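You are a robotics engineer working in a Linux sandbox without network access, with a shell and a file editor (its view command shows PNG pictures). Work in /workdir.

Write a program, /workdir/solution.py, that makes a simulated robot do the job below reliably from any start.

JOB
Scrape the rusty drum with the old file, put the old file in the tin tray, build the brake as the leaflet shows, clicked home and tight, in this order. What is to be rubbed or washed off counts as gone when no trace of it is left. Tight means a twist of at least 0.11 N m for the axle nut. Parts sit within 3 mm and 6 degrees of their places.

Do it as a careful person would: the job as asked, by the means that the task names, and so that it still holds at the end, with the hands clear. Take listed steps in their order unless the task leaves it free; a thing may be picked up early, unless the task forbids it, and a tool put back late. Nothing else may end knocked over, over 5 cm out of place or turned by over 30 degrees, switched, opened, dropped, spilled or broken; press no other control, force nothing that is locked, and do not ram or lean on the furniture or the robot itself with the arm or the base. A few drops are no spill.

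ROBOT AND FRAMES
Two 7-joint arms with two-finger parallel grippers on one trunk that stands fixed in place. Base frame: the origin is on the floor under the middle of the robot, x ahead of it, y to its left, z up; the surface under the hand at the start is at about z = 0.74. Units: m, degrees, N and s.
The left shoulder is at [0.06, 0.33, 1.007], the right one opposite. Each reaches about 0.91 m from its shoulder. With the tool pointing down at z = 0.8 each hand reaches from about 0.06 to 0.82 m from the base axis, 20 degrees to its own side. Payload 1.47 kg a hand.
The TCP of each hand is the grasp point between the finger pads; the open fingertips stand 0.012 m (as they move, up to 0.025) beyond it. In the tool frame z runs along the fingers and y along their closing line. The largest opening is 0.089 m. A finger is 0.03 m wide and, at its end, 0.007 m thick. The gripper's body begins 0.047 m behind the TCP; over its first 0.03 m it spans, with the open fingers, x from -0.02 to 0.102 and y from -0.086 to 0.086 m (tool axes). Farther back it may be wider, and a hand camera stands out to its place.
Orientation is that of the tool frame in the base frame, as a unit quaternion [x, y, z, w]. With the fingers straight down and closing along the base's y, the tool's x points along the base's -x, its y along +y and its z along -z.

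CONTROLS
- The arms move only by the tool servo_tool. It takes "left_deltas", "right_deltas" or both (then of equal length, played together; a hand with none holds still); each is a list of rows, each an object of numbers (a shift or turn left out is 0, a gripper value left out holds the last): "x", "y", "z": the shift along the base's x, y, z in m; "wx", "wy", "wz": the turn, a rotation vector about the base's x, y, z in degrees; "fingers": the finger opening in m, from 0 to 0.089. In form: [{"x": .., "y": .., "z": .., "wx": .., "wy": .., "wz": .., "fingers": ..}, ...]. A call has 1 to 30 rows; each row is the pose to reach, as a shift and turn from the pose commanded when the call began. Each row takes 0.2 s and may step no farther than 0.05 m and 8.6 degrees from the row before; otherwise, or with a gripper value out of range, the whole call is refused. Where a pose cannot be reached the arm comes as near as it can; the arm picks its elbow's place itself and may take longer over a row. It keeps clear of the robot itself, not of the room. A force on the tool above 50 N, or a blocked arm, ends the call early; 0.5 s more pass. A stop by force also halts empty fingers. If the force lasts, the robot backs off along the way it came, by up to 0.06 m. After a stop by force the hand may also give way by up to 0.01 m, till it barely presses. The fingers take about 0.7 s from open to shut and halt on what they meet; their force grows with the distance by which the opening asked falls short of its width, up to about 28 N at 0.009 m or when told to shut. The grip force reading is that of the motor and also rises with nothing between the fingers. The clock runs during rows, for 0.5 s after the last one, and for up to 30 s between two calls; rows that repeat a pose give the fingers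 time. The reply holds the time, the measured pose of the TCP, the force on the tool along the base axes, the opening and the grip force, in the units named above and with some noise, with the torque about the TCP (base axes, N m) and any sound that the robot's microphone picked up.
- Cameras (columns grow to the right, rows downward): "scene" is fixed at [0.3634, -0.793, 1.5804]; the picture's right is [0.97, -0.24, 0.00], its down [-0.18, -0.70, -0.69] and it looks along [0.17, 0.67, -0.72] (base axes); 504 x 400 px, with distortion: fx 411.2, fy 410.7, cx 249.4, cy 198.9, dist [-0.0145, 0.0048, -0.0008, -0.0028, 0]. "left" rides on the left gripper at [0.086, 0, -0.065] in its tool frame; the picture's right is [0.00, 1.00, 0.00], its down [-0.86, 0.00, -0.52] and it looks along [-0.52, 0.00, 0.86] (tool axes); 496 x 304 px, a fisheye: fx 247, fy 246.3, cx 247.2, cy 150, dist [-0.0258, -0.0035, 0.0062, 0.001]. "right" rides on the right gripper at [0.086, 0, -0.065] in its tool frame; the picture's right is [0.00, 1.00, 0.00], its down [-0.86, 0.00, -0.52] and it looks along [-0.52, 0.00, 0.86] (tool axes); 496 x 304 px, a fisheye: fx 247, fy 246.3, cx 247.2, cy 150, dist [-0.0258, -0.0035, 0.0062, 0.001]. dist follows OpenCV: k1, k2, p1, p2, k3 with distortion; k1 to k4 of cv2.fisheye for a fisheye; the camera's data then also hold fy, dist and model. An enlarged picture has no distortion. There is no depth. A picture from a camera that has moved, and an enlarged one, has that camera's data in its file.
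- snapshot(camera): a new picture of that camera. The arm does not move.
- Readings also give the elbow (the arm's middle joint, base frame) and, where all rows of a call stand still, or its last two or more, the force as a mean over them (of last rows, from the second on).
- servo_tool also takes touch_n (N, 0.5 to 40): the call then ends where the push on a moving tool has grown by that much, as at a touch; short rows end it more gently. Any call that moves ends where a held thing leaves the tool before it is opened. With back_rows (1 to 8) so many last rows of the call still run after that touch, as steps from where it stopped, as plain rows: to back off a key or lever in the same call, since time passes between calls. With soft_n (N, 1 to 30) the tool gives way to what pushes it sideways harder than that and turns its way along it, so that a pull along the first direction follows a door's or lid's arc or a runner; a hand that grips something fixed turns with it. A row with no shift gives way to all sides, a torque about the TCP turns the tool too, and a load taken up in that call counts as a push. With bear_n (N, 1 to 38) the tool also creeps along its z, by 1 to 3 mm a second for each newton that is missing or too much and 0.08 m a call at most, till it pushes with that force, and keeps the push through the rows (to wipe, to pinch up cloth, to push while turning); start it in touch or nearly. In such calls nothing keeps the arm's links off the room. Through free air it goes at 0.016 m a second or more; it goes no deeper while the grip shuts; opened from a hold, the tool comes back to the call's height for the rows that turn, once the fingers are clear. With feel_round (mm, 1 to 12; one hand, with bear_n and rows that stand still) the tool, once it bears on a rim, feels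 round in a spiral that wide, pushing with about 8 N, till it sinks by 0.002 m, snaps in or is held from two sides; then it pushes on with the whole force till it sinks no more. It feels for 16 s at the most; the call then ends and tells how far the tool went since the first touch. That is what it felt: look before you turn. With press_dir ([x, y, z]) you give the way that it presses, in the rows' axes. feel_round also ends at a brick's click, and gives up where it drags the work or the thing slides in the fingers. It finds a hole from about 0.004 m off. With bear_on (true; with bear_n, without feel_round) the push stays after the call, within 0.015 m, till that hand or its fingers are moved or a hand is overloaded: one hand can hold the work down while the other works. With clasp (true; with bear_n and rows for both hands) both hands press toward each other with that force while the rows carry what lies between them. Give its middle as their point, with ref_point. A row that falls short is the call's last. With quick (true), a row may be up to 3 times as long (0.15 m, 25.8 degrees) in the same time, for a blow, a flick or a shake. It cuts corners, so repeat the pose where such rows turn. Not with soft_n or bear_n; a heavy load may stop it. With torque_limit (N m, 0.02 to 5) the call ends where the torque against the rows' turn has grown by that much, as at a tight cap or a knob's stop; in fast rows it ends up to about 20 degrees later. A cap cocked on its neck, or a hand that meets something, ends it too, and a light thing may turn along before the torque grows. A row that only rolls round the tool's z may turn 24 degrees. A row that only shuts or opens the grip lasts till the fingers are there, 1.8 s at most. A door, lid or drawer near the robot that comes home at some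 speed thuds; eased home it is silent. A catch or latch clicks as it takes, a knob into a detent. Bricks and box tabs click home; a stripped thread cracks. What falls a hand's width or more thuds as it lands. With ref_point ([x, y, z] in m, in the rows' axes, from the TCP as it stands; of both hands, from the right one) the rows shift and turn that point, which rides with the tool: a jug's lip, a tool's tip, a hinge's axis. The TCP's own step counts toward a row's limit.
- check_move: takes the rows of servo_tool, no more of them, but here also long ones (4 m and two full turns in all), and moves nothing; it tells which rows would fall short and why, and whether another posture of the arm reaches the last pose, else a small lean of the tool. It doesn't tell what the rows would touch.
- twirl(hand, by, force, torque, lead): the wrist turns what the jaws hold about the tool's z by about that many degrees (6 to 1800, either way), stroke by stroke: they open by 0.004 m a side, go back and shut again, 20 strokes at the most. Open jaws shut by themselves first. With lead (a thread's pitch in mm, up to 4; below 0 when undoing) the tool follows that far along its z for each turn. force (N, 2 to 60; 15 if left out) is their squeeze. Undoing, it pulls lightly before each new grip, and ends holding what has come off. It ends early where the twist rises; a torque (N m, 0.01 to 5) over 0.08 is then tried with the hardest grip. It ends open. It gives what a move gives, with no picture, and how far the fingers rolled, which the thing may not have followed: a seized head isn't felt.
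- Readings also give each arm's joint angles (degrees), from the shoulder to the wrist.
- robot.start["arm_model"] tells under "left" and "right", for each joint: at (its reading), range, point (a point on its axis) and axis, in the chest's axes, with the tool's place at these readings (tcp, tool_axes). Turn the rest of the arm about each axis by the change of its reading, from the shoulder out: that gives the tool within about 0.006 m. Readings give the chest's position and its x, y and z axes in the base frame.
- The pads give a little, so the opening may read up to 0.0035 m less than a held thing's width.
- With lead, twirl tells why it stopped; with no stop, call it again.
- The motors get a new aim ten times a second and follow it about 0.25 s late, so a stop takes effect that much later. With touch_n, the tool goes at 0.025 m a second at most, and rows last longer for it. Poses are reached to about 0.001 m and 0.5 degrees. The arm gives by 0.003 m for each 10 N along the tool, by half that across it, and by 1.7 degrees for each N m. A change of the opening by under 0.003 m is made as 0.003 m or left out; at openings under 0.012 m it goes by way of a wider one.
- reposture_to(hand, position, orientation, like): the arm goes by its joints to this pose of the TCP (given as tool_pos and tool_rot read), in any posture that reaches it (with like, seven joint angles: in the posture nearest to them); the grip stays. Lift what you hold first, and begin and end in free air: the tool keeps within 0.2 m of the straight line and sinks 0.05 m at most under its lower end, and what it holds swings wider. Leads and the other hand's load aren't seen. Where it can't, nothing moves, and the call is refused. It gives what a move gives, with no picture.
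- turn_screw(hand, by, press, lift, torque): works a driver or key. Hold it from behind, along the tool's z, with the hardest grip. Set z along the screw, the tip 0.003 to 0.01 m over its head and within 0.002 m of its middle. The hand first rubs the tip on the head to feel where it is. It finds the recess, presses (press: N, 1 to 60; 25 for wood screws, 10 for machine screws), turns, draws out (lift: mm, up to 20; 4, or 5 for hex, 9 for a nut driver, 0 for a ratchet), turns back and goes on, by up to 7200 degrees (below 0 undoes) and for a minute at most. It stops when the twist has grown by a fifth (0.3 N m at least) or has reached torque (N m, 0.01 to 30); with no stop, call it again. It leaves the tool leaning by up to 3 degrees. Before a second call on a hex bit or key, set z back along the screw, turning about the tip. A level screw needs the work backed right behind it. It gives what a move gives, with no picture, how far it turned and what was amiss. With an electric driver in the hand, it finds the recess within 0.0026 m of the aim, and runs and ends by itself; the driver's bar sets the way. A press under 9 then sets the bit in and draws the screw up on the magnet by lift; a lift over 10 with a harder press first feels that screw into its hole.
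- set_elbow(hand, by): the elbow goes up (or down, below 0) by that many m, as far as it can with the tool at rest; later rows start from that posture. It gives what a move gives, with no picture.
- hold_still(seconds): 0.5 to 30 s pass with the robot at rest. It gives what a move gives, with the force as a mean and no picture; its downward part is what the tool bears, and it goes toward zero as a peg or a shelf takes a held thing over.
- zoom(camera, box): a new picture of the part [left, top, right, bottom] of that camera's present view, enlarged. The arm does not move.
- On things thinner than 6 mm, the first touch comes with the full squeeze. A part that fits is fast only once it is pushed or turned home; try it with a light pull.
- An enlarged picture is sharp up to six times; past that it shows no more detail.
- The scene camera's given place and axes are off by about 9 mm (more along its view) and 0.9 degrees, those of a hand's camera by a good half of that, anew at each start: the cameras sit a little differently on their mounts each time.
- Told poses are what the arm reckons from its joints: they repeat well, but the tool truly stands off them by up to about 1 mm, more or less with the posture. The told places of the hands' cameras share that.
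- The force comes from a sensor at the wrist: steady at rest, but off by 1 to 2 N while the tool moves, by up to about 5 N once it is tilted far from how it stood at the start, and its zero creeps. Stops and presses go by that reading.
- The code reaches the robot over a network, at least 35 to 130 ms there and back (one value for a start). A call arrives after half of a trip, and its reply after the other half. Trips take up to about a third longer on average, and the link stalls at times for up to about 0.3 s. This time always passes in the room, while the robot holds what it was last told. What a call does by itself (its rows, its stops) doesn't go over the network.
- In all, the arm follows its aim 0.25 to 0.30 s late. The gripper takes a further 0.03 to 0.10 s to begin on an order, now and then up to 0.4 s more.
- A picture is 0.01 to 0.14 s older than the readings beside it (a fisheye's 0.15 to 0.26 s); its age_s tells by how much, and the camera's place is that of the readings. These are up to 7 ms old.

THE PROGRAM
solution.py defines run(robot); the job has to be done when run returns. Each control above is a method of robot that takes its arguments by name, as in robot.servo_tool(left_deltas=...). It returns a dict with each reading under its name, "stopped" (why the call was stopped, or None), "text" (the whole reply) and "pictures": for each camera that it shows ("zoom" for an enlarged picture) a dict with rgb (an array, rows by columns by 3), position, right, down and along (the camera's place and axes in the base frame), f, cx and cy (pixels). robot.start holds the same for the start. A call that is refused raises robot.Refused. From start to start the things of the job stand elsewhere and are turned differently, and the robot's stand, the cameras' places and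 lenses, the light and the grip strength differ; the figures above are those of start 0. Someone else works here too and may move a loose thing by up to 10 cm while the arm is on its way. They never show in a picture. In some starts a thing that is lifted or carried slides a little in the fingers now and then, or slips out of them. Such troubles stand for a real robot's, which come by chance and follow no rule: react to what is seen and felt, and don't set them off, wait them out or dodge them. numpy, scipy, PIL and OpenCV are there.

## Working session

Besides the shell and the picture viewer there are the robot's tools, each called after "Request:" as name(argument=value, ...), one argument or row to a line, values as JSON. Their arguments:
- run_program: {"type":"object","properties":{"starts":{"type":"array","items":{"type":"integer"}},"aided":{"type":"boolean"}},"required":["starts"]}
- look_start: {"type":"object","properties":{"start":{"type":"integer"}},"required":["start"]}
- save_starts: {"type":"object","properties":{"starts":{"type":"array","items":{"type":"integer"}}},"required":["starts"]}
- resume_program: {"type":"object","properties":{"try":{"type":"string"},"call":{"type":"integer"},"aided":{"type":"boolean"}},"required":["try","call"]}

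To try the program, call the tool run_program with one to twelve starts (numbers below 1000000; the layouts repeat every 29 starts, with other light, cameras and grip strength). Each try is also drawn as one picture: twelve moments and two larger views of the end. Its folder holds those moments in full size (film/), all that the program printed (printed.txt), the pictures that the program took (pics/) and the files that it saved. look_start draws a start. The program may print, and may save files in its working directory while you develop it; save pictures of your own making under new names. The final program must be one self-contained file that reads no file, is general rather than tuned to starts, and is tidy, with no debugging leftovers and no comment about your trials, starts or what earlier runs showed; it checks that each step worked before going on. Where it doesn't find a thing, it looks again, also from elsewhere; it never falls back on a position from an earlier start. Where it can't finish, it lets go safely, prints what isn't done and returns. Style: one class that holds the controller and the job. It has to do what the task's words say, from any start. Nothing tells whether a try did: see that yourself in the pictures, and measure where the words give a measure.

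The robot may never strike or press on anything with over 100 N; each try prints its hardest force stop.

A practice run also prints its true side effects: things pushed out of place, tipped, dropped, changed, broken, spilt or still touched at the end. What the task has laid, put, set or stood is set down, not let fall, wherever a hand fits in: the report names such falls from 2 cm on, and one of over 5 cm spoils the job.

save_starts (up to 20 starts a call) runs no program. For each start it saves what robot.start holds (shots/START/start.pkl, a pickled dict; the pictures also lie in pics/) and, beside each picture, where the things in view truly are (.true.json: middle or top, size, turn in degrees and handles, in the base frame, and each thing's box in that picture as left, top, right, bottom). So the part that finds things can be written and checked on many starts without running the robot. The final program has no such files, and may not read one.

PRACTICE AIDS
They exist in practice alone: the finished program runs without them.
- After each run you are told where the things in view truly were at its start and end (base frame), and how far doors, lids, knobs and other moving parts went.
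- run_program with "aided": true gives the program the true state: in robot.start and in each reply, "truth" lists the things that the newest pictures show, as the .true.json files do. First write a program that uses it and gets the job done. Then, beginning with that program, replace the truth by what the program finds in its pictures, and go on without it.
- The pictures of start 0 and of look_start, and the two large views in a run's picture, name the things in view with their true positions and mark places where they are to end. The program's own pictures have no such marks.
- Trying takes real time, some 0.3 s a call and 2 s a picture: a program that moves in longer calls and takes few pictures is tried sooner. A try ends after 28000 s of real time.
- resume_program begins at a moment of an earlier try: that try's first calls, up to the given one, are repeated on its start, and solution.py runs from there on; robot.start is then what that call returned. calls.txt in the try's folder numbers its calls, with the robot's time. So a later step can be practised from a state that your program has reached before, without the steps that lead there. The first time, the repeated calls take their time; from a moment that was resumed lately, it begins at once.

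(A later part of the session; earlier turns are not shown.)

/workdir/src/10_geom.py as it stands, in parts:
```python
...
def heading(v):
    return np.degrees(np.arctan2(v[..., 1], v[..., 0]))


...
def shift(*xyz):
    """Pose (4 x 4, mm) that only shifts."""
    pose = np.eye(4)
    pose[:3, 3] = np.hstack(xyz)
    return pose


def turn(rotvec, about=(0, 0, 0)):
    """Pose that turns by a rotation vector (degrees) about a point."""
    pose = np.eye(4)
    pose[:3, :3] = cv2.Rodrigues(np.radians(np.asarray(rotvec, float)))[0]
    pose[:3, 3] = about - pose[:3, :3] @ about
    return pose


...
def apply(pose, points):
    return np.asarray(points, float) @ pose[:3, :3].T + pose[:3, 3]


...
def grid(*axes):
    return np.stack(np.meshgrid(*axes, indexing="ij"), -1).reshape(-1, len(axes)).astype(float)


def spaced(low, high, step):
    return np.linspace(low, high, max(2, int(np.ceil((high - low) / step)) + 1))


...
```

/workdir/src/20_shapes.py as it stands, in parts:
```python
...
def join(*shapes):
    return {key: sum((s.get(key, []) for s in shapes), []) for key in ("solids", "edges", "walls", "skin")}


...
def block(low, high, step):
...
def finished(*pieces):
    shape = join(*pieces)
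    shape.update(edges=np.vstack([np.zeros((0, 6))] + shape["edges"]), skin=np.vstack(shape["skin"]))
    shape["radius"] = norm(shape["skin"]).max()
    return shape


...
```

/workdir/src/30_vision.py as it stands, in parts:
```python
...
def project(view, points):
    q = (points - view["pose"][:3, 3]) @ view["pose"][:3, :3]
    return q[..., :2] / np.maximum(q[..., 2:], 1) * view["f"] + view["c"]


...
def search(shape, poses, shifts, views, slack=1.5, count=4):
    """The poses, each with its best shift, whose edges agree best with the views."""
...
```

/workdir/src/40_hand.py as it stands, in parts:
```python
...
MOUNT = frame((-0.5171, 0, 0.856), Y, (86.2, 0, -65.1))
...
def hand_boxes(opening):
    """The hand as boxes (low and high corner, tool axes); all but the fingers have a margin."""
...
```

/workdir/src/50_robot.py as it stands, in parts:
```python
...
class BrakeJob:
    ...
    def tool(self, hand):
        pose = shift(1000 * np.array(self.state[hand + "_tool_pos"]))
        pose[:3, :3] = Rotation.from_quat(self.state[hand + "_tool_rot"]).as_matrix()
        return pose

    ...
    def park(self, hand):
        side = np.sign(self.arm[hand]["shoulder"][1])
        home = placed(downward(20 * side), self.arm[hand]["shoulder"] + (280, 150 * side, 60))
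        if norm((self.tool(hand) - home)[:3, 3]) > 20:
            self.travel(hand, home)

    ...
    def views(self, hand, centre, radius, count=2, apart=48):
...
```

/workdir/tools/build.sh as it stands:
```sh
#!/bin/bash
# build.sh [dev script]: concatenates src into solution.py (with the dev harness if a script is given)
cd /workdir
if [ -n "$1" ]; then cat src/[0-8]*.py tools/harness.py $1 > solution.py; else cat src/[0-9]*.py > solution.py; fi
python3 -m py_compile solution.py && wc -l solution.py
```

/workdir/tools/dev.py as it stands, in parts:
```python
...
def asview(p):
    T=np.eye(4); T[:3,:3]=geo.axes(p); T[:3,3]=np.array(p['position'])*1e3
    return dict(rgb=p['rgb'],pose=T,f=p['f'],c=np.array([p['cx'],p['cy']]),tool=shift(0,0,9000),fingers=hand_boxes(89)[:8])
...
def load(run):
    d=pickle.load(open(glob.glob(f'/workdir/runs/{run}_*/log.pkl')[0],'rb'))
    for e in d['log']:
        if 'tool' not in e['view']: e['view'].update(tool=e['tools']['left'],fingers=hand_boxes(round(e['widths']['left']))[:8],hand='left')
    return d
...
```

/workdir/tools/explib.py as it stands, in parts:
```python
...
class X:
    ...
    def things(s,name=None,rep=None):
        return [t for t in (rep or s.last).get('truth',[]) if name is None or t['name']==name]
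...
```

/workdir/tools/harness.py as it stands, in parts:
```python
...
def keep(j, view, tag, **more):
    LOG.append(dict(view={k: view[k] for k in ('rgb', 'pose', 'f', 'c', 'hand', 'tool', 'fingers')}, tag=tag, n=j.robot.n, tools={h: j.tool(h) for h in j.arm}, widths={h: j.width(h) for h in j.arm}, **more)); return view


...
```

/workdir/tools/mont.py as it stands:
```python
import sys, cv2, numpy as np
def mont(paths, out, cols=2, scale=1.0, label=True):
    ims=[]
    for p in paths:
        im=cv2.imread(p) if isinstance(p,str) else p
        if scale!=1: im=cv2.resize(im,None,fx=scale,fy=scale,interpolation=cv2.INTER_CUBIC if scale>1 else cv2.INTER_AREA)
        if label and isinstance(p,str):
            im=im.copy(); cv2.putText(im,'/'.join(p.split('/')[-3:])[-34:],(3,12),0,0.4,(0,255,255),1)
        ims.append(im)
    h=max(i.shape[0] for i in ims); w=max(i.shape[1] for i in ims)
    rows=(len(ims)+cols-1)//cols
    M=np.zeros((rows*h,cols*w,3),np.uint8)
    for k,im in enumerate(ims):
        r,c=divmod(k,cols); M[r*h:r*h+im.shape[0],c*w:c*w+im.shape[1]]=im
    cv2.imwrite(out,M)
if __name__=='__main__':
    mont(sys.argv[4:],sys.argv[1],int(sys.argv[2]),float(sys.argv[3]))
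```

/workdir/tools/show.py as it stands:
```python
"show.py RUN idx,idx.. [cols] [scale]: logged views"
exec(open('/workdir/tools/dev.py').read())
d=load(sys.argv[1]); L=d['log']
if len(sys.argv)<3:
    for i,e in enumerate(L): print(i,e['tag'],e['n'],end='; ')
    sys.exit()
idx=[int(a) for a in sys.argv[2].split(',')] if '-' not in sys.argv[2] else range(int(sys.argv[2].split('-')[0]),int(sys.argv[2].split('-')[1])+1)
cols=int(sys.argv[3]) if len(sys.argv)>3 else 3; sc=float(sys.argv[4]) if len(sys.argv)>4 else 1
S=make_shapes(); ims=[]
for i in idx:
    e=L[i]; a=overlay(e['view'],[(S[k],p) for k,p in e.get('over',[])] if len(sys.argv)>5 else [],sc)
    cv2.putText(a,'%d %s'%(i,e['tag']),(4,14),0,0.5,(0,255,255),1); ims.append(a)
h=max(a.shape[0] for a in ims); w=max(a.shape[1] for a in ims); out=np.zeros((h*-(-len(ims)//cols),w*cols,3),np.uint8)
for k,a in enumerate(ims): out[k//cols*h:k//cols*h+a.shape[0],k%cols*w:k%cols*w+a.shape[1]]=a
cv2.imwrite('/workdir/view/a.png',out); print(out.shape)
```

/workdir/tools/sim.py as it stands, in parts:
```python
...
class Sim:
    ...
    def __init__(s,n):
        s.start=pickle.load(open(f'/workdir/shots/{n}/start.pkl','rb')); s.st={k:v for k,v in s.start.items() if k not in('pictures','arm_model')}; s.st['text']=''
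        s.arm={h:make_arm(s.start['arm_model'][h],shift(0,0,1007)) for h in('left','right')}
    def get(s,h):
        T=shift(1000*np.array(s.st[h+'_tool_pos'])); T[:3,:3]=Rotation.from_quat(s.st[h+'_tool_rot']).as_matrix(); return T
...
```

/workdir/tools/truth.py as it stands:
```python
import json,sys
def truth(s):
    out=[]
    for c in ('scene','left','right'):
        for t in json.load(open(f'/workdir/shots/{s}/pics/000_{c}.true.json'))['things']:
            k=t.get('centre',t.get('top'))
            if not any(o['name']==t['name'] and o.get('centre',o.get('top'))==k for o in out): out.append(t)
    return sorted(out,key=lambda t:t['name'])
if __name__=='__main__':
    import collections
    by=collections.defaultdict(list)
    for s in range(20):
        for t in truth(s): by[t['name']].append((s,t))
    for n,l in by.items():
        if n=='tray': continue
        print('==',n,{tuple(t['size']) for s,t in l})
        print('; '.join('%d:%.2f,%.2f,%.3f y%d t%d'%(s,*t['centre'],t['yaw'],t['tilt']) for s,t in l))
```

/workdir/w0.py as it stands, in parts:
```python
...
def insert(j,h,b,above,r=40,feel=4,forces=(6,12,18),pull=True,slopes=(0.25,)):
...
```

View /workdir/view/a.png

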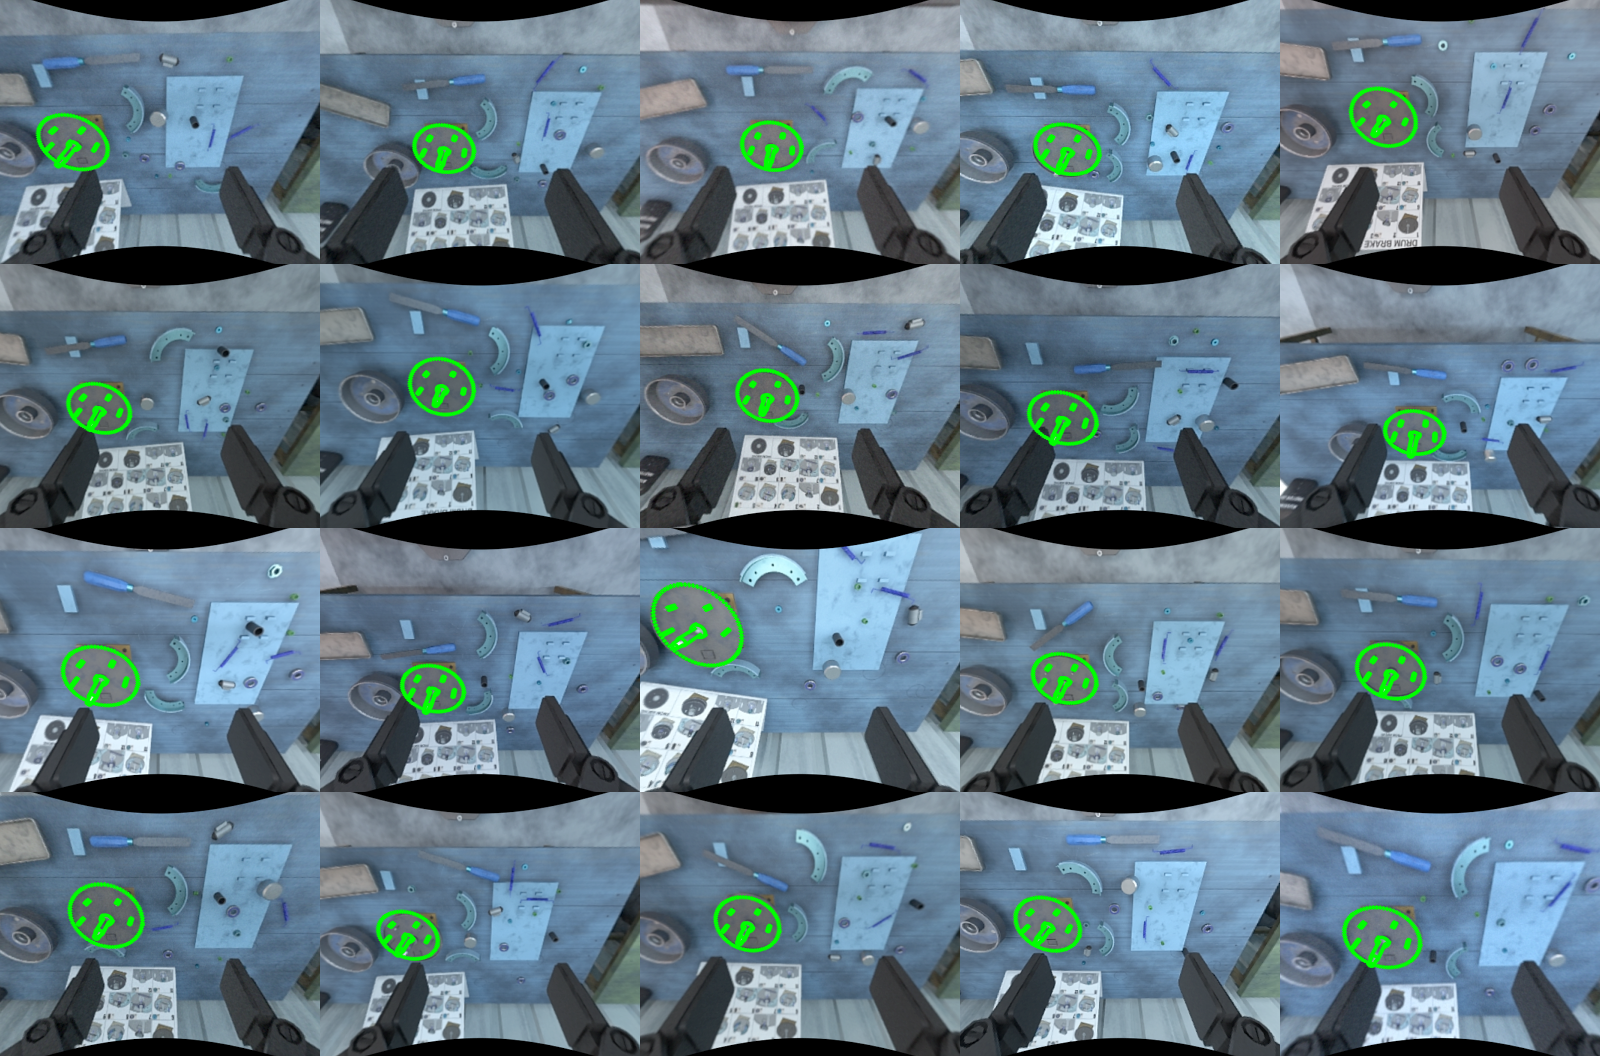

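```bash
cd /workdir; cat > m18.py <<'EOF'
import sys; sys.path.insert(0,'tools')
from truth import truth
import numpy as np, collections
P={0:(610,-60),1:(602,36),2:(554,-60),3:(606,-64),4:(510,-60),5:(606,-112),6:(510,40),7:(554,40),8:(598,-60),9:(650,96),10:(570,-112),11:(610,40),12:(514,32),13:(606,-60),14:(562,-12),15:(510,-56),16:(602,-116),17:(518,32),18:(554,-112),19:(562,-112)}
by=collections.defaultdict(list)
for s in range(20):
    for t in truth(s):
        c=np.array(t.get('centre',t.get('top')))*1000; by[t['name']].append((s,c[0]-P[s][0],c[1]-P[s][1],c[2],t.get('yaw'),t.get('tilt'),t.get('size')))
for n,l in by.items():
    a=np.array([x[1:4] for x in l]); print(n,len(l),'rel',a.min(0).round(),a.max(0).round(),{tuple(x[6]) for x in l if x[6]} if len({tuple(x[6]) for x in l if x[6]})<4 else l[0][6])
for n in by:
    if any(k in n for k in('leaf','bottle','oil','block','drum','file','tray')): print(n,'; '.join('%d: %.0f,%.0f,%.0f y%s t%s'%x[:6] for x in by[n]))
print(truth(0))
EOF
python3 m18.py
```

```text
axle nut 20 rel [-262.   15.  746.] [210. 530. 758.] {(0.026, 0.026, 0.012)}
bearing spacer 20 rel [-182.  124.  760.] [203. 547. 772.] {(0.024, 0.024, 0.04)}
grease cap 11 rel [-74. 206. 758.] [210. 552. 770.] {(0.052, 0.052, 0.036)}
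hold-down spring 26 rel [-262.   93.  747.] [198. 525. 759.] {(0.014, 0.013, 0.014)}
new brake shoe 40 rel [-213.  -50.  755.] [254. 471. 755.] {(0.061, 0.15, 0.03)}
old file 20 rel [-237.  -43.  752.] [-117.  220.  753.] {(0.25, 0.024, 0.024)}
return spring 40 rel [-233.  156.  745.] [209. 548. 764.] {(0.112, 0.01, 0.019)}
rusty drum 20 rel [  -1. -351.  776.] [  99. -194.  776.] {(0.195, 0.195, 0.073)}
spring retainer 39 rel [-266.   82.  744.] [261. 567. 756.] {(0.016, 0.016, 0.008)}
tin tray 2 rel [-186. -328.  750.] [-158. -257.  750.] {(0.3, 0.09, 0.02)}
tray 20 rel [-210. -373.  744.] [-137. -242.  744.] {(0.294, 0.084)}
wheel bearing 40 rel [-219.   78.  746.] [304. 590. 758.] {(0.04, 0.04, 0.012)}
wheel cylinder 20 rel [-237.  108.  751.] [216. 545. 763.] {(0.054, 0.022, 0.027)}
old file 0: -229,87,752 y93.0 t0; 1: -205,14,752 y-84.0 t0; 2: -235,14,752 y90.0 t0; 3: -187,-18,752 y-91.0 t0; 4: -211,4,752 y-86.0 t0; 5: -194,-19,752 y-81.0 t0; 6: -226,1,752 y-104.0 t0; 7: -175,29,752 y-123.0 t0; 8: -146,172,753 y95.0 t1; 9: -203,-24,752 y-98.0 t0; 10: -221,119,752 y77.0 t0; 11: -117,-43,752 y-81.0 t0; 12: -199,13,752 y-85.0 t0; 13: -163,-2,752 y-56.0 t0; 14: -202,13,752 y-95.0 t0; 15: -193,101,752 y90.0 t0; 16: -228,182,752 y-107.0 t0; 17: -155,14,752 y-114.0 t0; 18: -237,220,752 y90.0 t0; 19: -216,8,752 y-108.0 t0
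rusty drum 0: 36,-238,776 y-160.0 t0; 1: 99,-199,776 y14.0 t0; 2: 88,-351,776 y126.0 t0; 3: 35,-287,776 y-70.0 t0; 4: 56,-289,776 y-39.0 t0; 5: 38,-265,776 y-20.0 t0; 6: 43,-242,776 y130.0 t0; 7: 23,-316,776 y117.0 t0; 8: -1,-261,776 y99.0 t0; 9: 92,-233,776 y-73.0 t0; 10: 46,-313,776 y-3.0 t0; 11: 54,-194,776 y-90.0 t0; 12: 40,-235,776 y11.0 t0; 13: 61,-313,776 y30.0 t0; 14: 40,-283,776 y-144.0 t0; 15: 74,-289,776 y57.0 t0; 16: 72,-258,776 y30.0 t0; 17: 58,-319,776 y38.0 t0; 18: 16,-255,776 y8.0 t0; 19: 89,-267,776 y-84.0 t0
tin tray 0: -158,-257,750 y-91.0 t0; 9: -186,-328,750 y-81.0 t0
tray 0: -158,-257,744 y-91.0 tNone; 1: -144,-320,744 y-110.0 tNone; 2: -140,-355,744 y-79.0 tNone; 3: -210,-332,744 y-86.0 tNone; 4: -172,-302,744 y-97.0 tNone; 5: -195,-347,744 y-97.0 tNone; 6: -176,-350,744 y-86.0 tNone; 7: -176,-282,744 y-89.0 tNone; 8: -189,-308,744 y-93.0 tNone; 9: -186,-328,744 y-81.0 tNone; 10: -171,-373,744 y-93.0 tNone; 11: -137,-346,744 y-88.0 tNone; 12: -166,-294,744 y-95.0 tNone; 13: -185,-319,744 y-97.0 tNone; 14: -178,-347,744 y-92.0 tNone; 15: -184,-291,744 y-84.0 tNone; 16: -176,-242,744 y-84.0 tNone; 17: -181,-326,744 y-77.0 tNone; 18: -206,-311,744 y-92.0 tNone; 19: -148,-334,744 y-103.0 tNone
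[{'name': 'axle nut', 'centre': [0.701, 0.071, 0.746], 'size': [0.026, 0.026, 0.012], 'yaw': 26.0, 'tilt': 0, 'foot_top_z': [0.74, 0.752]}, {'name': 'bearing spacer', 'centre': [0.554, 0.305, 0.772], 'size': [0.024, 0.024, 0.04], 'yaw': 59.0, 'tilt': 0, 'foot_top_z': [0.752, 0.792], 'box': [220, 123, 228, 137]}, {'name': 'grease cap', 'centre': [0.541, 0.197, 0.764], 'size': [0.052, 0.052, 0.036], 'yaw': 92.0, 'tilt': 16, 'foot_top_z': [0.74, 0.789], 'box': [219, 143, 236, 162]}, {'name': 'hold-down spring', 'centre': [0.382, 0.384, 0.747], 'size': [0.014, 0.013, 0.014], 'yaw': 152.0, 'tilt': 0, 'foot_top_z': [0.74, 0.754]}, {'name': 'new brake shoe', 'centre': [0.519, 0.121, 0.755], 'size': [0.061, 0.15, 0.03], 'yaw': 91.0, 'tilt': 0, 'foot_top_z': [0.74, 0.77], 'box': [201, 162, 252, 185]}, {'name': 'new brake shoe', 'centre': [0.864, 0.411, 0.755], 'size': [0.061, 0.15, 0.03], 'yaw': -9.0, 'tilt': 0, 'foot_top_z': [0.74, 0.77], 'box': [292, 90, 313, 121]}, {'name': 'old file', 'centre': [0.381, 0.027, 0.752], 'size': [0.25, 0.024, 0.024], 'yaw': 93.0, 'tilt': 0, 'foot_top_z': [0.739, 0.764], 'box': [171, 173, 197, 240]}, {'name': 'return spring', 'centre': [0.625, 0.371, 0.757], 'size': [0.112, 0.01, 0.019], 'yaw': 177.0, 'tilt': 90, 'foot_top_z': [0.752, 0.762], 'box': [224, 117, 258, 123]}, {'name': 'return spring', 'centre': [0.607, 0.473, 0.751], 'size': [0.112, 0.01, 0.019], 'yaw': 124.0, 'tilt': 177, 'foot_top_z': [0.739, 0.763], 'box': [218, 98, 241, 111]}, {'name': 'rusty drum', 'centre': [0.646, -0.298, 0.776], 'size': [0.195, 0.195, 0.073], 'yaw': -160.0, 'tilt': 0, 'foot_top_z': [0.74, 0.813], 'box': [275, 234, 364, 315]}, {'name': 'spring retainer', 'centre': [0.818, 0.184, 0.744], 'size': [0.016, 0.016, 0.008], 'yaw': 71.0, 'tilt': 0, 'foot_top_z': [0.74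, 0.748], 'box': [311, 145, 316, 150]}, {'name': 'tin tray', 'centre': [0.452, -0.317, 0.75], 'size': [0.3, 0.09, 0.02], 'yaw': -91.0, 'tilt': 0, 'foot_top_z': [0.74, 0.76], 'box': [206, 249, 273, 379]}, {'name': 'tray', 'top': [0.452, -0.317, 0.744], 'size': [0.294, 0.084], 'yaw': -91.0}, {'name': 'wheel bearing', 'centre': [0.719, 0.141, 0.746], 'size': [0.04, 0.04, 0.012], 'yaw': -75.0, 'tilt': 0, 'foot_top_z': [0.74, 0.752], 'box': [281, 155, 294, 166]}, {'name': 'wheel bearing', 'centre': [0.748, 0.273, 0.758], 'size': [0.04, 0.04, 0.012], 'yaw': 2.0, 'tilt': 0, 'foot_top_z': [0.752, 0.764], 'box': [278, 126, 290, 136]}, {'name': 'wheel cylinder', 'centre': [0.383, 0.226, 0.751], 'size': [0.054, 0.022, 0.027], 'yaw': -105.0, 'tilt': 86, 'foot_top_z': [0.739, 0.763], 'box': [170, 152, 180, 166]}]
```

```bash
cd /workdir; python3 - <<'EOF'
import cv2, numpy as np
ims=[cv2.imread(f'shots/{s}/pics/000_scene.png') for s in (0,4,6,9,12,17)]
cv2.imwrite('view/a.png',np.vstack([np.hstack(ims[:3]),np.hstack(ims[3:])]))
EOF
```

```text
(no output)
```

View /workdir/view/a.png

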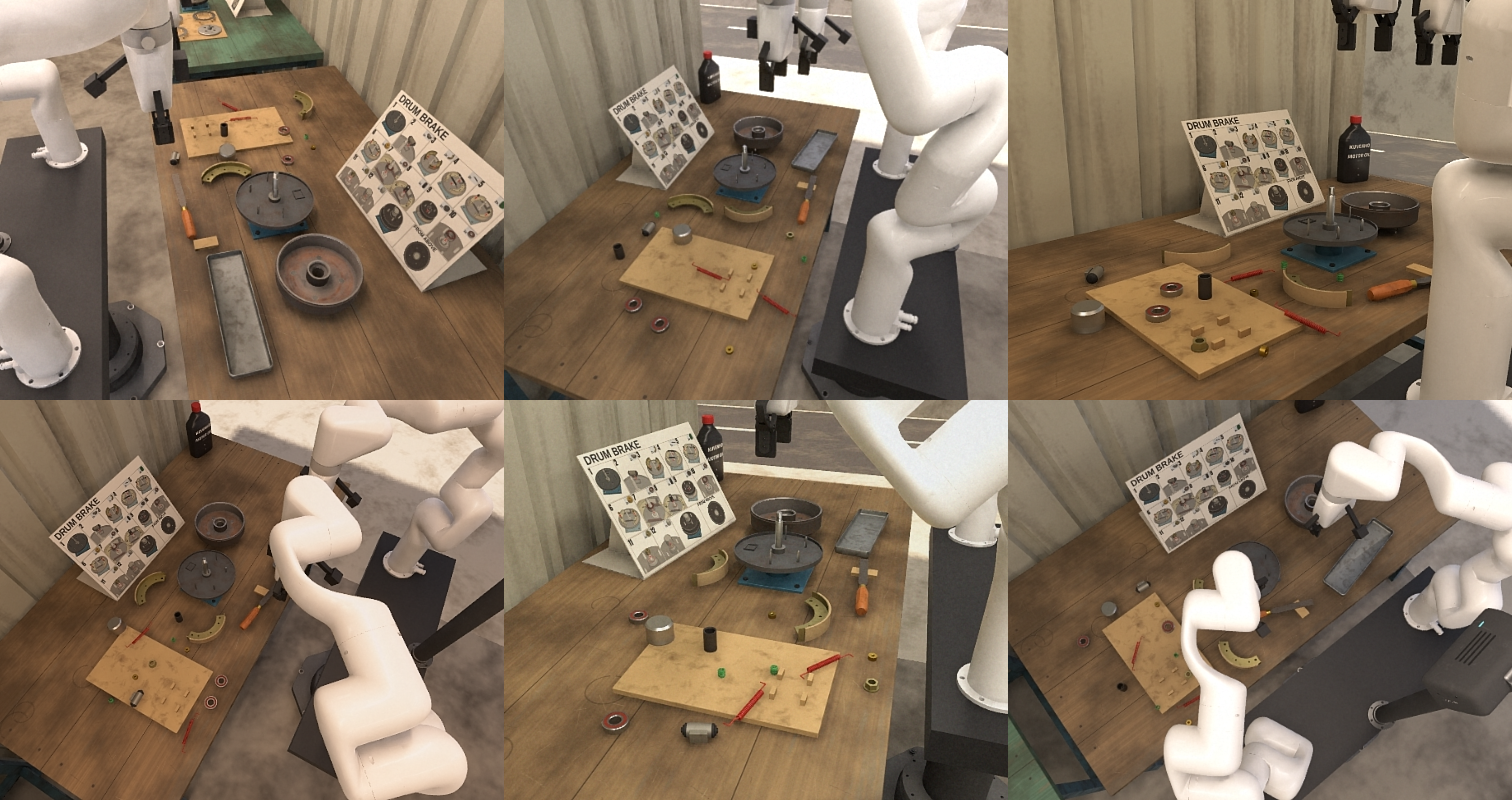

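```bash
cd /workdir; cat > m19.py <<'EOF'
exec(open('tools/dev.py').read())
from scipy.optimize import least_squares
P={4:(510,-60),6:(510,40),9:(650,96),12:(514,32),17:(518,32),0:(610,-60)}
C={12:[(137,177),(233,120),(188,22),(72,59)],6:[(217,236),(316,208),(278,110),(173,122)],9:[(107,200),(178,123),(138,56),(47,139)],4:[(162,191),(210,139),(171,65),(103,110)],17:[(160,153),(264,92),(233,12),(117,86)]}
for s,px in C.items():
    v=asview(pickle.load(open(f'shots/{s}/start.pkl','rb'))['pictures']['scene'])
    def f(a):
        T=shift(a[0],a[1],740)@turn(a[2]*Z)@turn(a[3]*Y); return (project(v,apply(T,[(0,a[4]/2,0),(0,-a[4]/2,0),(0,-a[4]/2,a[5]),(0,a[4]/2,a[5])]))-px).ravel()
    r=least_squares(f,[800,0,0,30,300,250]); print(s,r.x[:2]-P[s],r.x[2:],np.abs(r.fun).max())
EOF
python3 m19.py; cat tools/geo.py | head -30; python3 - <<'EOF'
import pickle
st=pickle.load(open('/workdir/shots/3/start.pkl','rb'))
for k,p in st['pictures'].items(): print(k,{a:b for a,b in p.items() if a!='rgb'})
for s in range(20):
    st=pickle.load(open(f'/workdir/shots/{s}/start.pkl','rb')); print(s,st['left_tool_pos'],st['right_tool_pos'],st['left_tool_rot'],st['chest position'])
EOF
```

```text
12 [ 273.5983 -143.427 ] [-11.9474  29.1968 449.7938 304.6583] 1.58728749926334
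6 [256.9948 -90.731 ] [  1.1883  31.3652 373.5858 308.594 ] 0.9483684941095731
9 [311.16    20.8215] [ -2.448   20.108  422.8225 298.0074] 0.6369459966025772
4 [236.6174 -61.9086] [ -0.0566  28.7289 384.8728 302.8544] 1.3699023706238336
17 [223.5713 -41.1771] [ -2.6201  35.3671 439.2939 294.789 ] 2.5767754627345596
import numpy as np, cv2, pickle
from scipy.spatial.transform import Rotation as Rot
np.set_printoptions(precision=4,suppress=True,linewidth=170)
def proj(pic,P):
    P=np.asarray(P,float); sh=P.shape[:-1]; P=P.reshape(-1,3)-pic['position']
    q=np.stack([P@pic['right'],P@pic['down'],P@pic['along']],1)
    if pic.get('model')=='fisheye':
        r=np.hypot(q[:,0],q[:,1]); th=np.arctan2(r,q[:,2]); k=pic['dist']
        td=th*(1+k[0]*th**2+k[1]*th**4+k[2]*th**6+k[3]*th**8)/np.maximum(r,1e-9)
        uv=np.stack([pic['cx']+pic['f']*q[:,0]*td,pic['cy']+pic['fy']*q[:,1]*td],1)
    else:
        x,y=q[:,0]/q[:,2],q[:,1]/q[:,2]
        if pic.get('model')=='radial':
            k=pic['dist']; r2=x*x+y*y; g=1+k[0]*r2+k[1]*r2**2+k[4]*r2**3
            x,y=x*g+2*k[2]*x*y+k[3]*(r2+2*x*x),y*g+k[2]*(r2+2*y*y)+2*k[3]*x*y
        uv=np.stack([pic['cx']+pic['f']*x,pic['cy']+pic.get('fy',pic['f'])*y],1)
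    return uv.reshape(*sh,2)
def ortho(pic,c,half,res,z):
    "picture up = +x, left = +y"
    hx,hy=(half,half) if np.isscalar(half) else half
    xs=c[0]+hx-np.arange(int(2*hx/res))*res; ys=c[1]+hy-np.arange(int(2*hy/res))*res
    P=np.stack(np.broadcast_arrays(xs[:,None],ys[None,:],z),-1)
    uv=proj(pic,P).astype(np.float32)
    return cv2.remap(pic['rgb'],uv[...,0],uv[...,1],cv2.INTER_CUBIC)
def bgr(a): return np.ascontiguousarray(a[...,::-1])
def rays(pic,uv):
    "unit rays in camera axes"
    uv=np.asarray(uv,float).reshape(-1,2)
    x=(uv[:,0]-pic['cx'])/pic['f']; y=(uv[:,1]-pic['cy'])/pic.get('fy',pic['f'])
    if pic.get('model')=='fisheye':
scene {'position': array([0.3599, 0.6827, 1.6915]), 'right': array([-0.974 , -0.2265,  0.    ]), 'down': array([-0.1774,  0.7628, -0.6219]), 'along': array([ 0.1408, -0.6057, -0.7831]), 'f': 332.0, 'cx': 249.4, 'cy': 198.9, 'fy': 331.6, 'dist': array([-0.0145,  0.0048, -0.0008, -0.0028,  0.    ]), 'model': 'radial', 'age_s': 0.095}
right {'position': array([ 0.2661, -0.1703,  1.2128]), 'right': array([-0.    ,  1.    ,  0.0012]), 'down': array([ 8.552e-01, -5.000e-04,  5.183e-01]), 'along': array([ 0.5183,  0.001 , -0.8552]), 'f': 247.0, 'cx': 247.2, 'cy': 150.0, 'fy': 246.3, 'dist': array([-0.0258, -0.0035,  0.0062,  0.001 ]), 'model': 'fisheye', 'age_s': 0.196}
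left {'position': array([0.2917, 0.1046, 1.2039]), 'right': array([-8.0e-04,  1.0e+00, -1.5e-03]), 'down': array([0.8549, 0.0014, 0.5188]), 'along': array([ 0.5188, -0.0009, -0.8549]), 'f': 247.0, 'cx': 247.2, 'cy': 150.0, 'fy': 246.3, 'dist': array([-0.0258, -0.0035,  0.0062,  0.001 ]), 'model': 'fisheye', 'age_s': 0.207}
0 [0.4171, 0.2021, 1.1264] [0.3612, -0.1514, 1.1446] [0.0, 1.0, 0.0, 0.001] [-0.0003, 0.0002, 1.0069]
1 [0.3578, 0.1583, 1.1677] [0.3716, -0.1243, 1.1778] [0.0, 1.0, 0.001, 0.0] [0.0001, -0.0, 1.007]
2 [0.3179, 0.0353, 1.1714] [0.3392, -0.1942, 1.1723] [0.001, 1.0, 0.001, 0.0] [0.0002, 0.0, 1.007]
3 [0.3775, 0.1047, 1.1389] [0.3524, -0.1711, 1.1476] [0.0, 1.0, -0.001, 0.001] [0.0, 0.0001, 1.0071]
4 [0.3733, 0.1184, 1.1874] [0.3572, -0.1602, 1.1321] [0.0, 1.0, 0.0, 0.0] [0.0001, 0.0001, 1.0069]
5 [0.3809, 0.0911, 1.164] [0.3207, -0.2247, 1.212] [0.0, 1.0, -0.001, 0.0] [0.0, 0.0002, 1.0069]
6 [0.357, 0.1615, 1.181] [0.377, -0.1054, 1.1574] [0.0, 1.0, 0.0, 0.0] [0.0001, 0.0001, 1.007]
7 [0.3602, 0.1524, 1.1931] [0.372, -0.1211, 1.1397] [0.001, 1.0, -0.001, 0.0] [-0.0001, -0.0001, 1.0071]
8 [0.3746, 0.1142, 1.1125] [0.3695, -0.1294, 1.1267] [0.0, 1.0, 0.0, 0.0] [-0.0001, -0.0001, 1.0071]
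9 [0.3464, 0.1832, 1.1336] [0.3835, -0.0792, 1.103] [-0.001, 1.0, -0.002, 0.0] [-0.0, 0.0, 1.0069]
10 [0.3881, 0.0504, 1.0834] [0.3365, -0.2008, 1.1229] [0.0, 1.0, 0.0, 0.0] [0.0001, 0.0002, 1.007]
11 [0.3404, 0.1948, 1.1335] [0.3745, -0.1132, 1.1454] [-0.001, 1.0, 0.0, 0.001] [0.0001, -0.0, 1.0071]
12 [0.4669, 0.277, 1.1036] [0.38, -0.0926, 1.165] [0.0, 1.0, -0.001, 0.0] [-0.0001, 0.0, 1.0069]
13 [0.373, 0.1195, 1.1422] [0.3386, -0.1975, 1.1976] [0.0, 1.0, 0.0, 0.0] [0.0001, -0.0, 1.0069]
14 [0.3665, 0.1367, 1.1257] [0.3383, -0.1969, 1.199] [0.0, 1.0, 0.0, 0.0] [0.0, -0.0001, 1.0069]
15 [0.3796, 0.0955, 1.1283] [0.3217, -0.2231, 1.1795] [0.0, 1.0, 0.0, 0.0] [0.0001, -0.0001, 1.007]
16 [0.3679, 0.1339, 1.1847] [0.3342, -0.204, 1.1324] [0.0, 1.0, 0.0, 0.0] [-0.0002, -0.0, 1.007]
17 [0.3372, 0.2006, 1.1699] [0.3738, -0.1171, 1.1881] [0.0, 1.0, 0.001, 0.001] [0.0, -0.0001, 1.0071]
18 [0.3724, 0.1204, 1.1693] [0.334, -0.2041, 1.2125] [0.001, 1.0, 0.0, 0.0] [-0.0002, -0.0, 1.0068]
19 [0.3892, 0.0445, 1.0829] [0.3669, -0.2826, 1.1421] [0.0, 1.0, 0.0, 0.0] [-0.0, 0.0001, 1.0069]
```

```bash
cd /workdir; cat > d1.py <<'EOF'
KIND={'axle nut':'nut','bearing spacer':'spacer','grease cap':'cap','hold-down spring':'coil','new brake shoe':'shoe','return spring':'spring','spring retainer':'retainer','wheel bearing':'bearing','wheel cylinder':'cylinder'}
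def pinhole(j,h):
    p=j.lens[h]; K=np.array([[p['f'],0,p['cx']],[0,p['fy'],p['cy']],[0,0,1]]); N=np.array([[260,0,400],[0,260,220],[0,0,1.]])
    m=cv2.fisheye.initUndistortRectifyMap(K,np.array(p['dist'],float),np.eye(3),N,(800,440),cv2.CV_32FC1)
    return dict(rgb=cv2.remap(p['rgb'],*m,cv2.INTER_LINEAR),pose=j.tool(h)@MOUNT,f=260,c=np.array([400,220.]),hand=h,tool=j.tool(h),fingers=hand_boxes(89)[:8])
def main(j):
    vs=[keep(j,pinhole(j,h),'start') for h in j.arm]
    P=search(j.shapes['plate'],[shift(600,0,800)],grid(spaced(-130,130,4),spaced(-140,140,4),[0]),vs,slack=6,count=1)[0]; c=P[:3,3]*[1,1,0]+740*Z; print('plate',c)
    j.shapes['leaflet']=finished(block((0,-350,0),(4,350,300),30)); j.shapes['ball']=finished(block((-30,-30,0),(30,30,50),30))
    j.things=[dict(kind='plate',pose=P),dict(kind='leaflet',pose=shift(c+(190,-70,0))@turn(28*Y))]
    for t in j.robot.truth:
        if t['name']=='rusty drum': j.things.append(dict(kind='drum',pose=shift(1000*np.array(t['centre'])+36.5*Z)@turn(180*X)))
    def look(h,tag,centre,r,n,apart,**more):
        try:
            for v in j.views(h,centre,r,n,apart): keep(j,v,tag,centre=centre,**more)
        except Trouble as e: print('TROUBLE',tag,e)
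    j.park('right')
    for xy in ((-130,130),(-130,450),(160,470),(160,200)): look('left','tile',c+(*xy,0),250,2,30)
    look('left','cal',P[:3,3]+20*Z,115,4,48)
    parts=[t for t in TRUTH.values() if t['name'] in KIND]; print(len(parts),'parts')
    for t in parts: j.things.append(dict(kind='ball',pose=shift(1000*np.array(t['centre'])*[1,1,0]+740*Z)))
    for t in sorted(parts,key=lambda t:heading(1000*np.array(t['centre'])-c-(0,300,0))):
        k=KIND[t['name']]; look('left',k,1000*np.array(t['centre'])+np.random.uniform(-4,4,3),dict(shoe=92,spring=70).get(k,42),2,48,truth=t)
    j.park('left')
    for xy in ((-170,-250),(50,-280)): look('right','tile',c+(*xy,0),250,2,30)
    look('right','cal',P[:3,3]+20*Z,115,4,48)
    for t in list(TRUTH.values()):
        if t['name']=='rusty drum': look('right','drum',1000*np.array(t['centre']),115,2,40,truth=t)
        if t['name']=='old file': look('right','file',1000*np.array(t['centre']),140,2,48,truth=t)
    print('time',j.state['time'])
EOF
tools/build.sh d1.py; for s in 0 6 9 12; do ( time python3 tools/sim.py $s ) 2>&1 | grep -v '^$\|user\|sys'; done
```

```text
1075 solution.py
Traceback (most recent call last):
  File "/workdir/solution.py", line 1042, in run
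    try: main(j)
         ~~~~^^^
  File "/workdir/solution.py", line 1056, in main
    for t in j.robot.truth:
             ^^^^^^^^^^^^^
TypeError: 'NoneType' object is not iterable
plate [610. -60. 740.]
real	0m0.808s
Traceback (most recent call last):
  File "/workdir/solution.py", line 1042, in run
    try: main(j)
         ~~~~^^^
  File "/workdir/solution.py", line 1056, in main
    for t in j.robot.truth:
             ^^^^^^^^^^^^^
TypeError: 'NoneType' object is not iterable
plate [510.  40. 740.]
real	0m0.723s
Traceback (most recent call last):
  File "/workdir/solution.py", line 1042, in run
    try: main(j)
         ~~~~^^^
  File "/workdir/solution.py", line 1056, in main
    for t in j.robot.truth:
             ^^^^^^^^^^^^^
TypeError: 'NoneType' object is not iterable
plate [650.  96. 740.]
real	0m0.686s
Traceback (most recent call last):
  File "/workdir/solution.py", line 1042, in run
    try: main(j)
         ~~~~^^^
  File "/workdir/solution.py", line 1056, in main
    for t in j.robot.truth:
             ^^^^^^^^^^^^^
TypeError: 'NoneType' object is not iterable
plate [514.  32. 740.]
real	0m0.827s
```

```bash
cd /workdir; python3 - <<'EOF'
import re
s=open('tools/sim.py').read()
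s=s.replace("s.st['text']=''","s.st['text']=''\n        sys.path.insert(0,'/workdir/tools'); from truth import truth; s.start['truth']=s.st['truth']=truth(n)")
open('tools/sim.py','w').write(s)
EOF
for s in 0 6 9 12 2 16; do ( time python3 tools/sim.py $s ) 2>&1 | grep -v '^$\|user\|sys'; done
```

```text
plate [610. -60. 740.]
12 parts
time 177.50000000000003
real	0m4.376s
plate [510.  40. 740.]
13 parts
time 196.00000000000006
real	0m4.447s
plate [650.  96. 740.]
12 parts
time 174.0
real	0m3.978s
plate [514.  32. 740.]
13 parts
time 186.2
real	0m4.758s
plate [554. -60. 740.]
12 parts
time 180.0
real	0m3.947s
plate [ 602. -116.  740.]
13 parts
time 186.40000000000003
real	0m4.421s
```

Request:
run_program(
  starts=[6,9],
  aided=true,
)

```text
start 6: the program ran to its end; ended at 205 s after 163 calls; force stops 0; side effects: none; picture: runs/027_start6/film.png
truly, at the start (base frame, m): old file middle [0.284, 0.041, 0.752], turned -104.0 degrees; rusty drum middle [0.553, -0.202, 0.776], turned 130.0 degrees; tray top [0.334, -0.31, 0.744], turned -86.0 degrees; new brake shoe middle [0.398, 0.224, 0.755], turned 95.0 degrees; hold-down spring middle [0.523, 0.168, 0.747], turned -53.0 degrees; wheel bearing middle [0.494, 0.485, 0.758], turned 73.0 degrees; new brake shoe middle [0.669, 0.275, 0.755], turned 158.0 degrees; hold-down spring middle [0.406, 0.133, 0.747], turned 161.0 degrees; wheel bearing middle [0.556, 0.418, 0.758], turned -98.0 degrees; bearing spacer middle [0.503, 0.384, 0.772], turned 83.0 degrees; wheel cylinder middle [0.726, 0.482, 0.751], turned -45.0 degrees; return spring middle [0.322, 0.322, 0.757], turned -154.0 degrees; spring retainer middle [0.312, 0.422, 0.747], turned -68.0 degrees; return spring middle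 [0.534, 0.256, 0.745], turned 81.0 degrees; spring retainer middle [0.471, 0.298, 0.744], turned 19.0 degrees; axle nut middle [0.374, 0.491, 0.758], turned -122.0 degrees
truly, at the end (base frame, m): old file middle [0.284, 0.041, 0.752], turned -104.0 degrees; rusty drum middle [0.553, -0.202, 0.776], turned 130.0 degrees; tray top [0.334, -0.31, 0.744], turned -86.0 degrees; new brake shoe middle [0.398, 0.224, 0.755], turned 95.0 degrees; hold-down spring middle [0.523, 0.168, 0.747], turned -53.0 degrees; wheel bearing middle [0.494, 0.485, 0.758], turned 73.0 degrees; new brake shoe middle [0.669, 0.275, 0.755], turned 158.0 degrees; hold-down spring middle [0.406, 0.133, 0.747], turned 161.0 degrees; wheel bearing middle [0.556, 0.418, 0.758], turned -98.0 degrees; bearing spacer middle [0.503, 0.384, 0.772], turned 83.0 degrees; wheel cylinder middle [0.8, 0.526, 0.751], turned -29.0 degrees; return spring middle [0.322, 0.322, 0.757], turned -154.0 degrees; spring retainer middle [0.312, 0.422, 0.747], turned -68.0 degrees; return spring middle [0.534, 0.256, 0.745], turned 81.0 degrees; spring retainer middle [0.471, 0.298, 0.744], turned 19.0 degrees; axle nut middle [0.374, 0.491, 0.758], turned -122.0 degrees
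plate [510.  40. 740.]
13 parts
time 204.6

start 9: the program ran to its end; ended at 201 s after 171 calls; force stops 0; side effects: none; picture: runs/027_start9/film.png
truly, at the start (base frame, m): old file middle [0.447, 0.072, 0.752], turned -98.0 degrees; rusty drum middle [0.742, -0.137, 0.776], turned -73.0 degrees; tray top [0.464, -0.232, 0.744], turned -81.0 degrees; new brake shoe middle [0.558, 0.256, 0.755], turned 154.0 degrees; wheel bearing middle [0.431, 0.457, 0.746], turned 96.0 degrees; new brake shoe middle [0.835, 0.215, 0.755], turned -3.0 degrees; wheel bearing middle [0.436, 0.384, 0.746], turned 74.0 degrees; bearing spacer middle [0.673, 0.265, 0.76], turned -101.0 degrees; wheel cylinder middle [0.633, 0.553, 0.763], turned -86.0 degrees; return spring middle [0.443, 0.559, 0.745], turned -79.0 degrees; spring retainer middle [0.589, 0.346, 0.744], turned -64.0 degrees; return spring middle [0.75, 0.38, 0.757], turned -100.0 degrees; spring retainer middle [0.677, 0.501, 0.756], turned 110.0 degrees; axle nut middle [0.656, 0.441, 0.758], turned 27.0 degrees; grease cap middle [0.836, 0.39, 0.764], turned 48.0 degrees; tin tray middle [0.464, -0.232, 0.75], turned -81.0 degrees
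truly, at the end (base frame, m): old file middle [0.447, 0.072, 0.752], turned -98.0 degrees; rusty drum middle [0.742, -0.137, 0.776], turned -73.0 degrees; tray top [0.464, -0.232, 0.744], turned -81.0 degrees; new brake shoe middle [0.558, 0.256, 0.755], turned 154.0 degrees; wheel bearing middle [0.431, 0.457, 0.746], turned 96.0 degrees; new brake shoe middle [0.835, 0.215, 0.755], turned -3.0 degrees; wheel bearing middle [0.436, 0.384, 0.746], turned 74.0 degrees; bearing spacer middle [0.673, 0.265, 0.76], turned -101.0 degrees; wheel cylinder middle [0.633, 0.553, 0.763], turned -86.0 degrees; return spring middle [0.443, 0.559, 0.745], turned -79.0 degrees; spring retainer middle [0.589, 0.346, 0.744], turned -64.0 degrees; return spring middle [0.75, 0.38, 0.757], turned -100.0 degrees; spring retainer middle [0.677, 0.501, 0.756], turned 110.0 degrees; axle nut middle [0.656, 0.441, 0.758], turned 27.0 degrees; grease cap middle [0.836, 0.39, 0.764], turned 48.0 degrees; tin tray middle [0.464, -0.232, 0.75], turned -81.0 degrees
plate [650.  96. 740.]
14 parts
time 201.2
```

```bash
cd /workdir; python3 - <<'EOF'
s=open('tools/dev.py').read()
s=s.replace("glob.glob(f'/workdir/runs/{run}_*/log.pkl')[0]","glob.glob(f'/workdir/runs/{run}'+('' if '_' in str(run) else '_*')+'/log.pkl')[0]")
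open('tools/dev.py','w').write(s)
EOF
python3 tools/show.py 027_start6; python3 tools/show.py 027_start6 2-13 4 0.8
```

```text
0 start 0; 1 start 0; 2 tile 7; 3 tile 7; 4 tile 13; 5 tile 13; 6 tile 19; 7 tile 19; 8 tile 25; 9 tile 25; 10 cal 37; 11 cal 37; 12 cal 37; 13 cal 37; 14 spring 43; 15 spring 43; 16 shoe 49; 17 shoe 49; 18 retainer 55; 19 retainer 55; 20 coil 61; 21 coil 61; 22 coil 71; 23 coil 71; 24 spring 77; 25 spring 77; 26 shoe 85; 27 shoe 85; 28 cylinder 92; 29 cylinder 92; 30 bearing 98; 31 bearing 98; 32 bearing 104; 33 bearing 104; 34 spacer 110; 35 spacer 110; 36 nut 116; 37 nut 116; 38 retainer 126; 39 retainer 126; 40 tile 133; 41 tile 133; 42 tile 139; 43 tile 139; 44 cal 151; 45 cal 151; 46 cal 151; 47 cal 151; 48 file 157; 49 file 157; 50 drum 163; 51 drum 163; (1191, 1588, 3)
```

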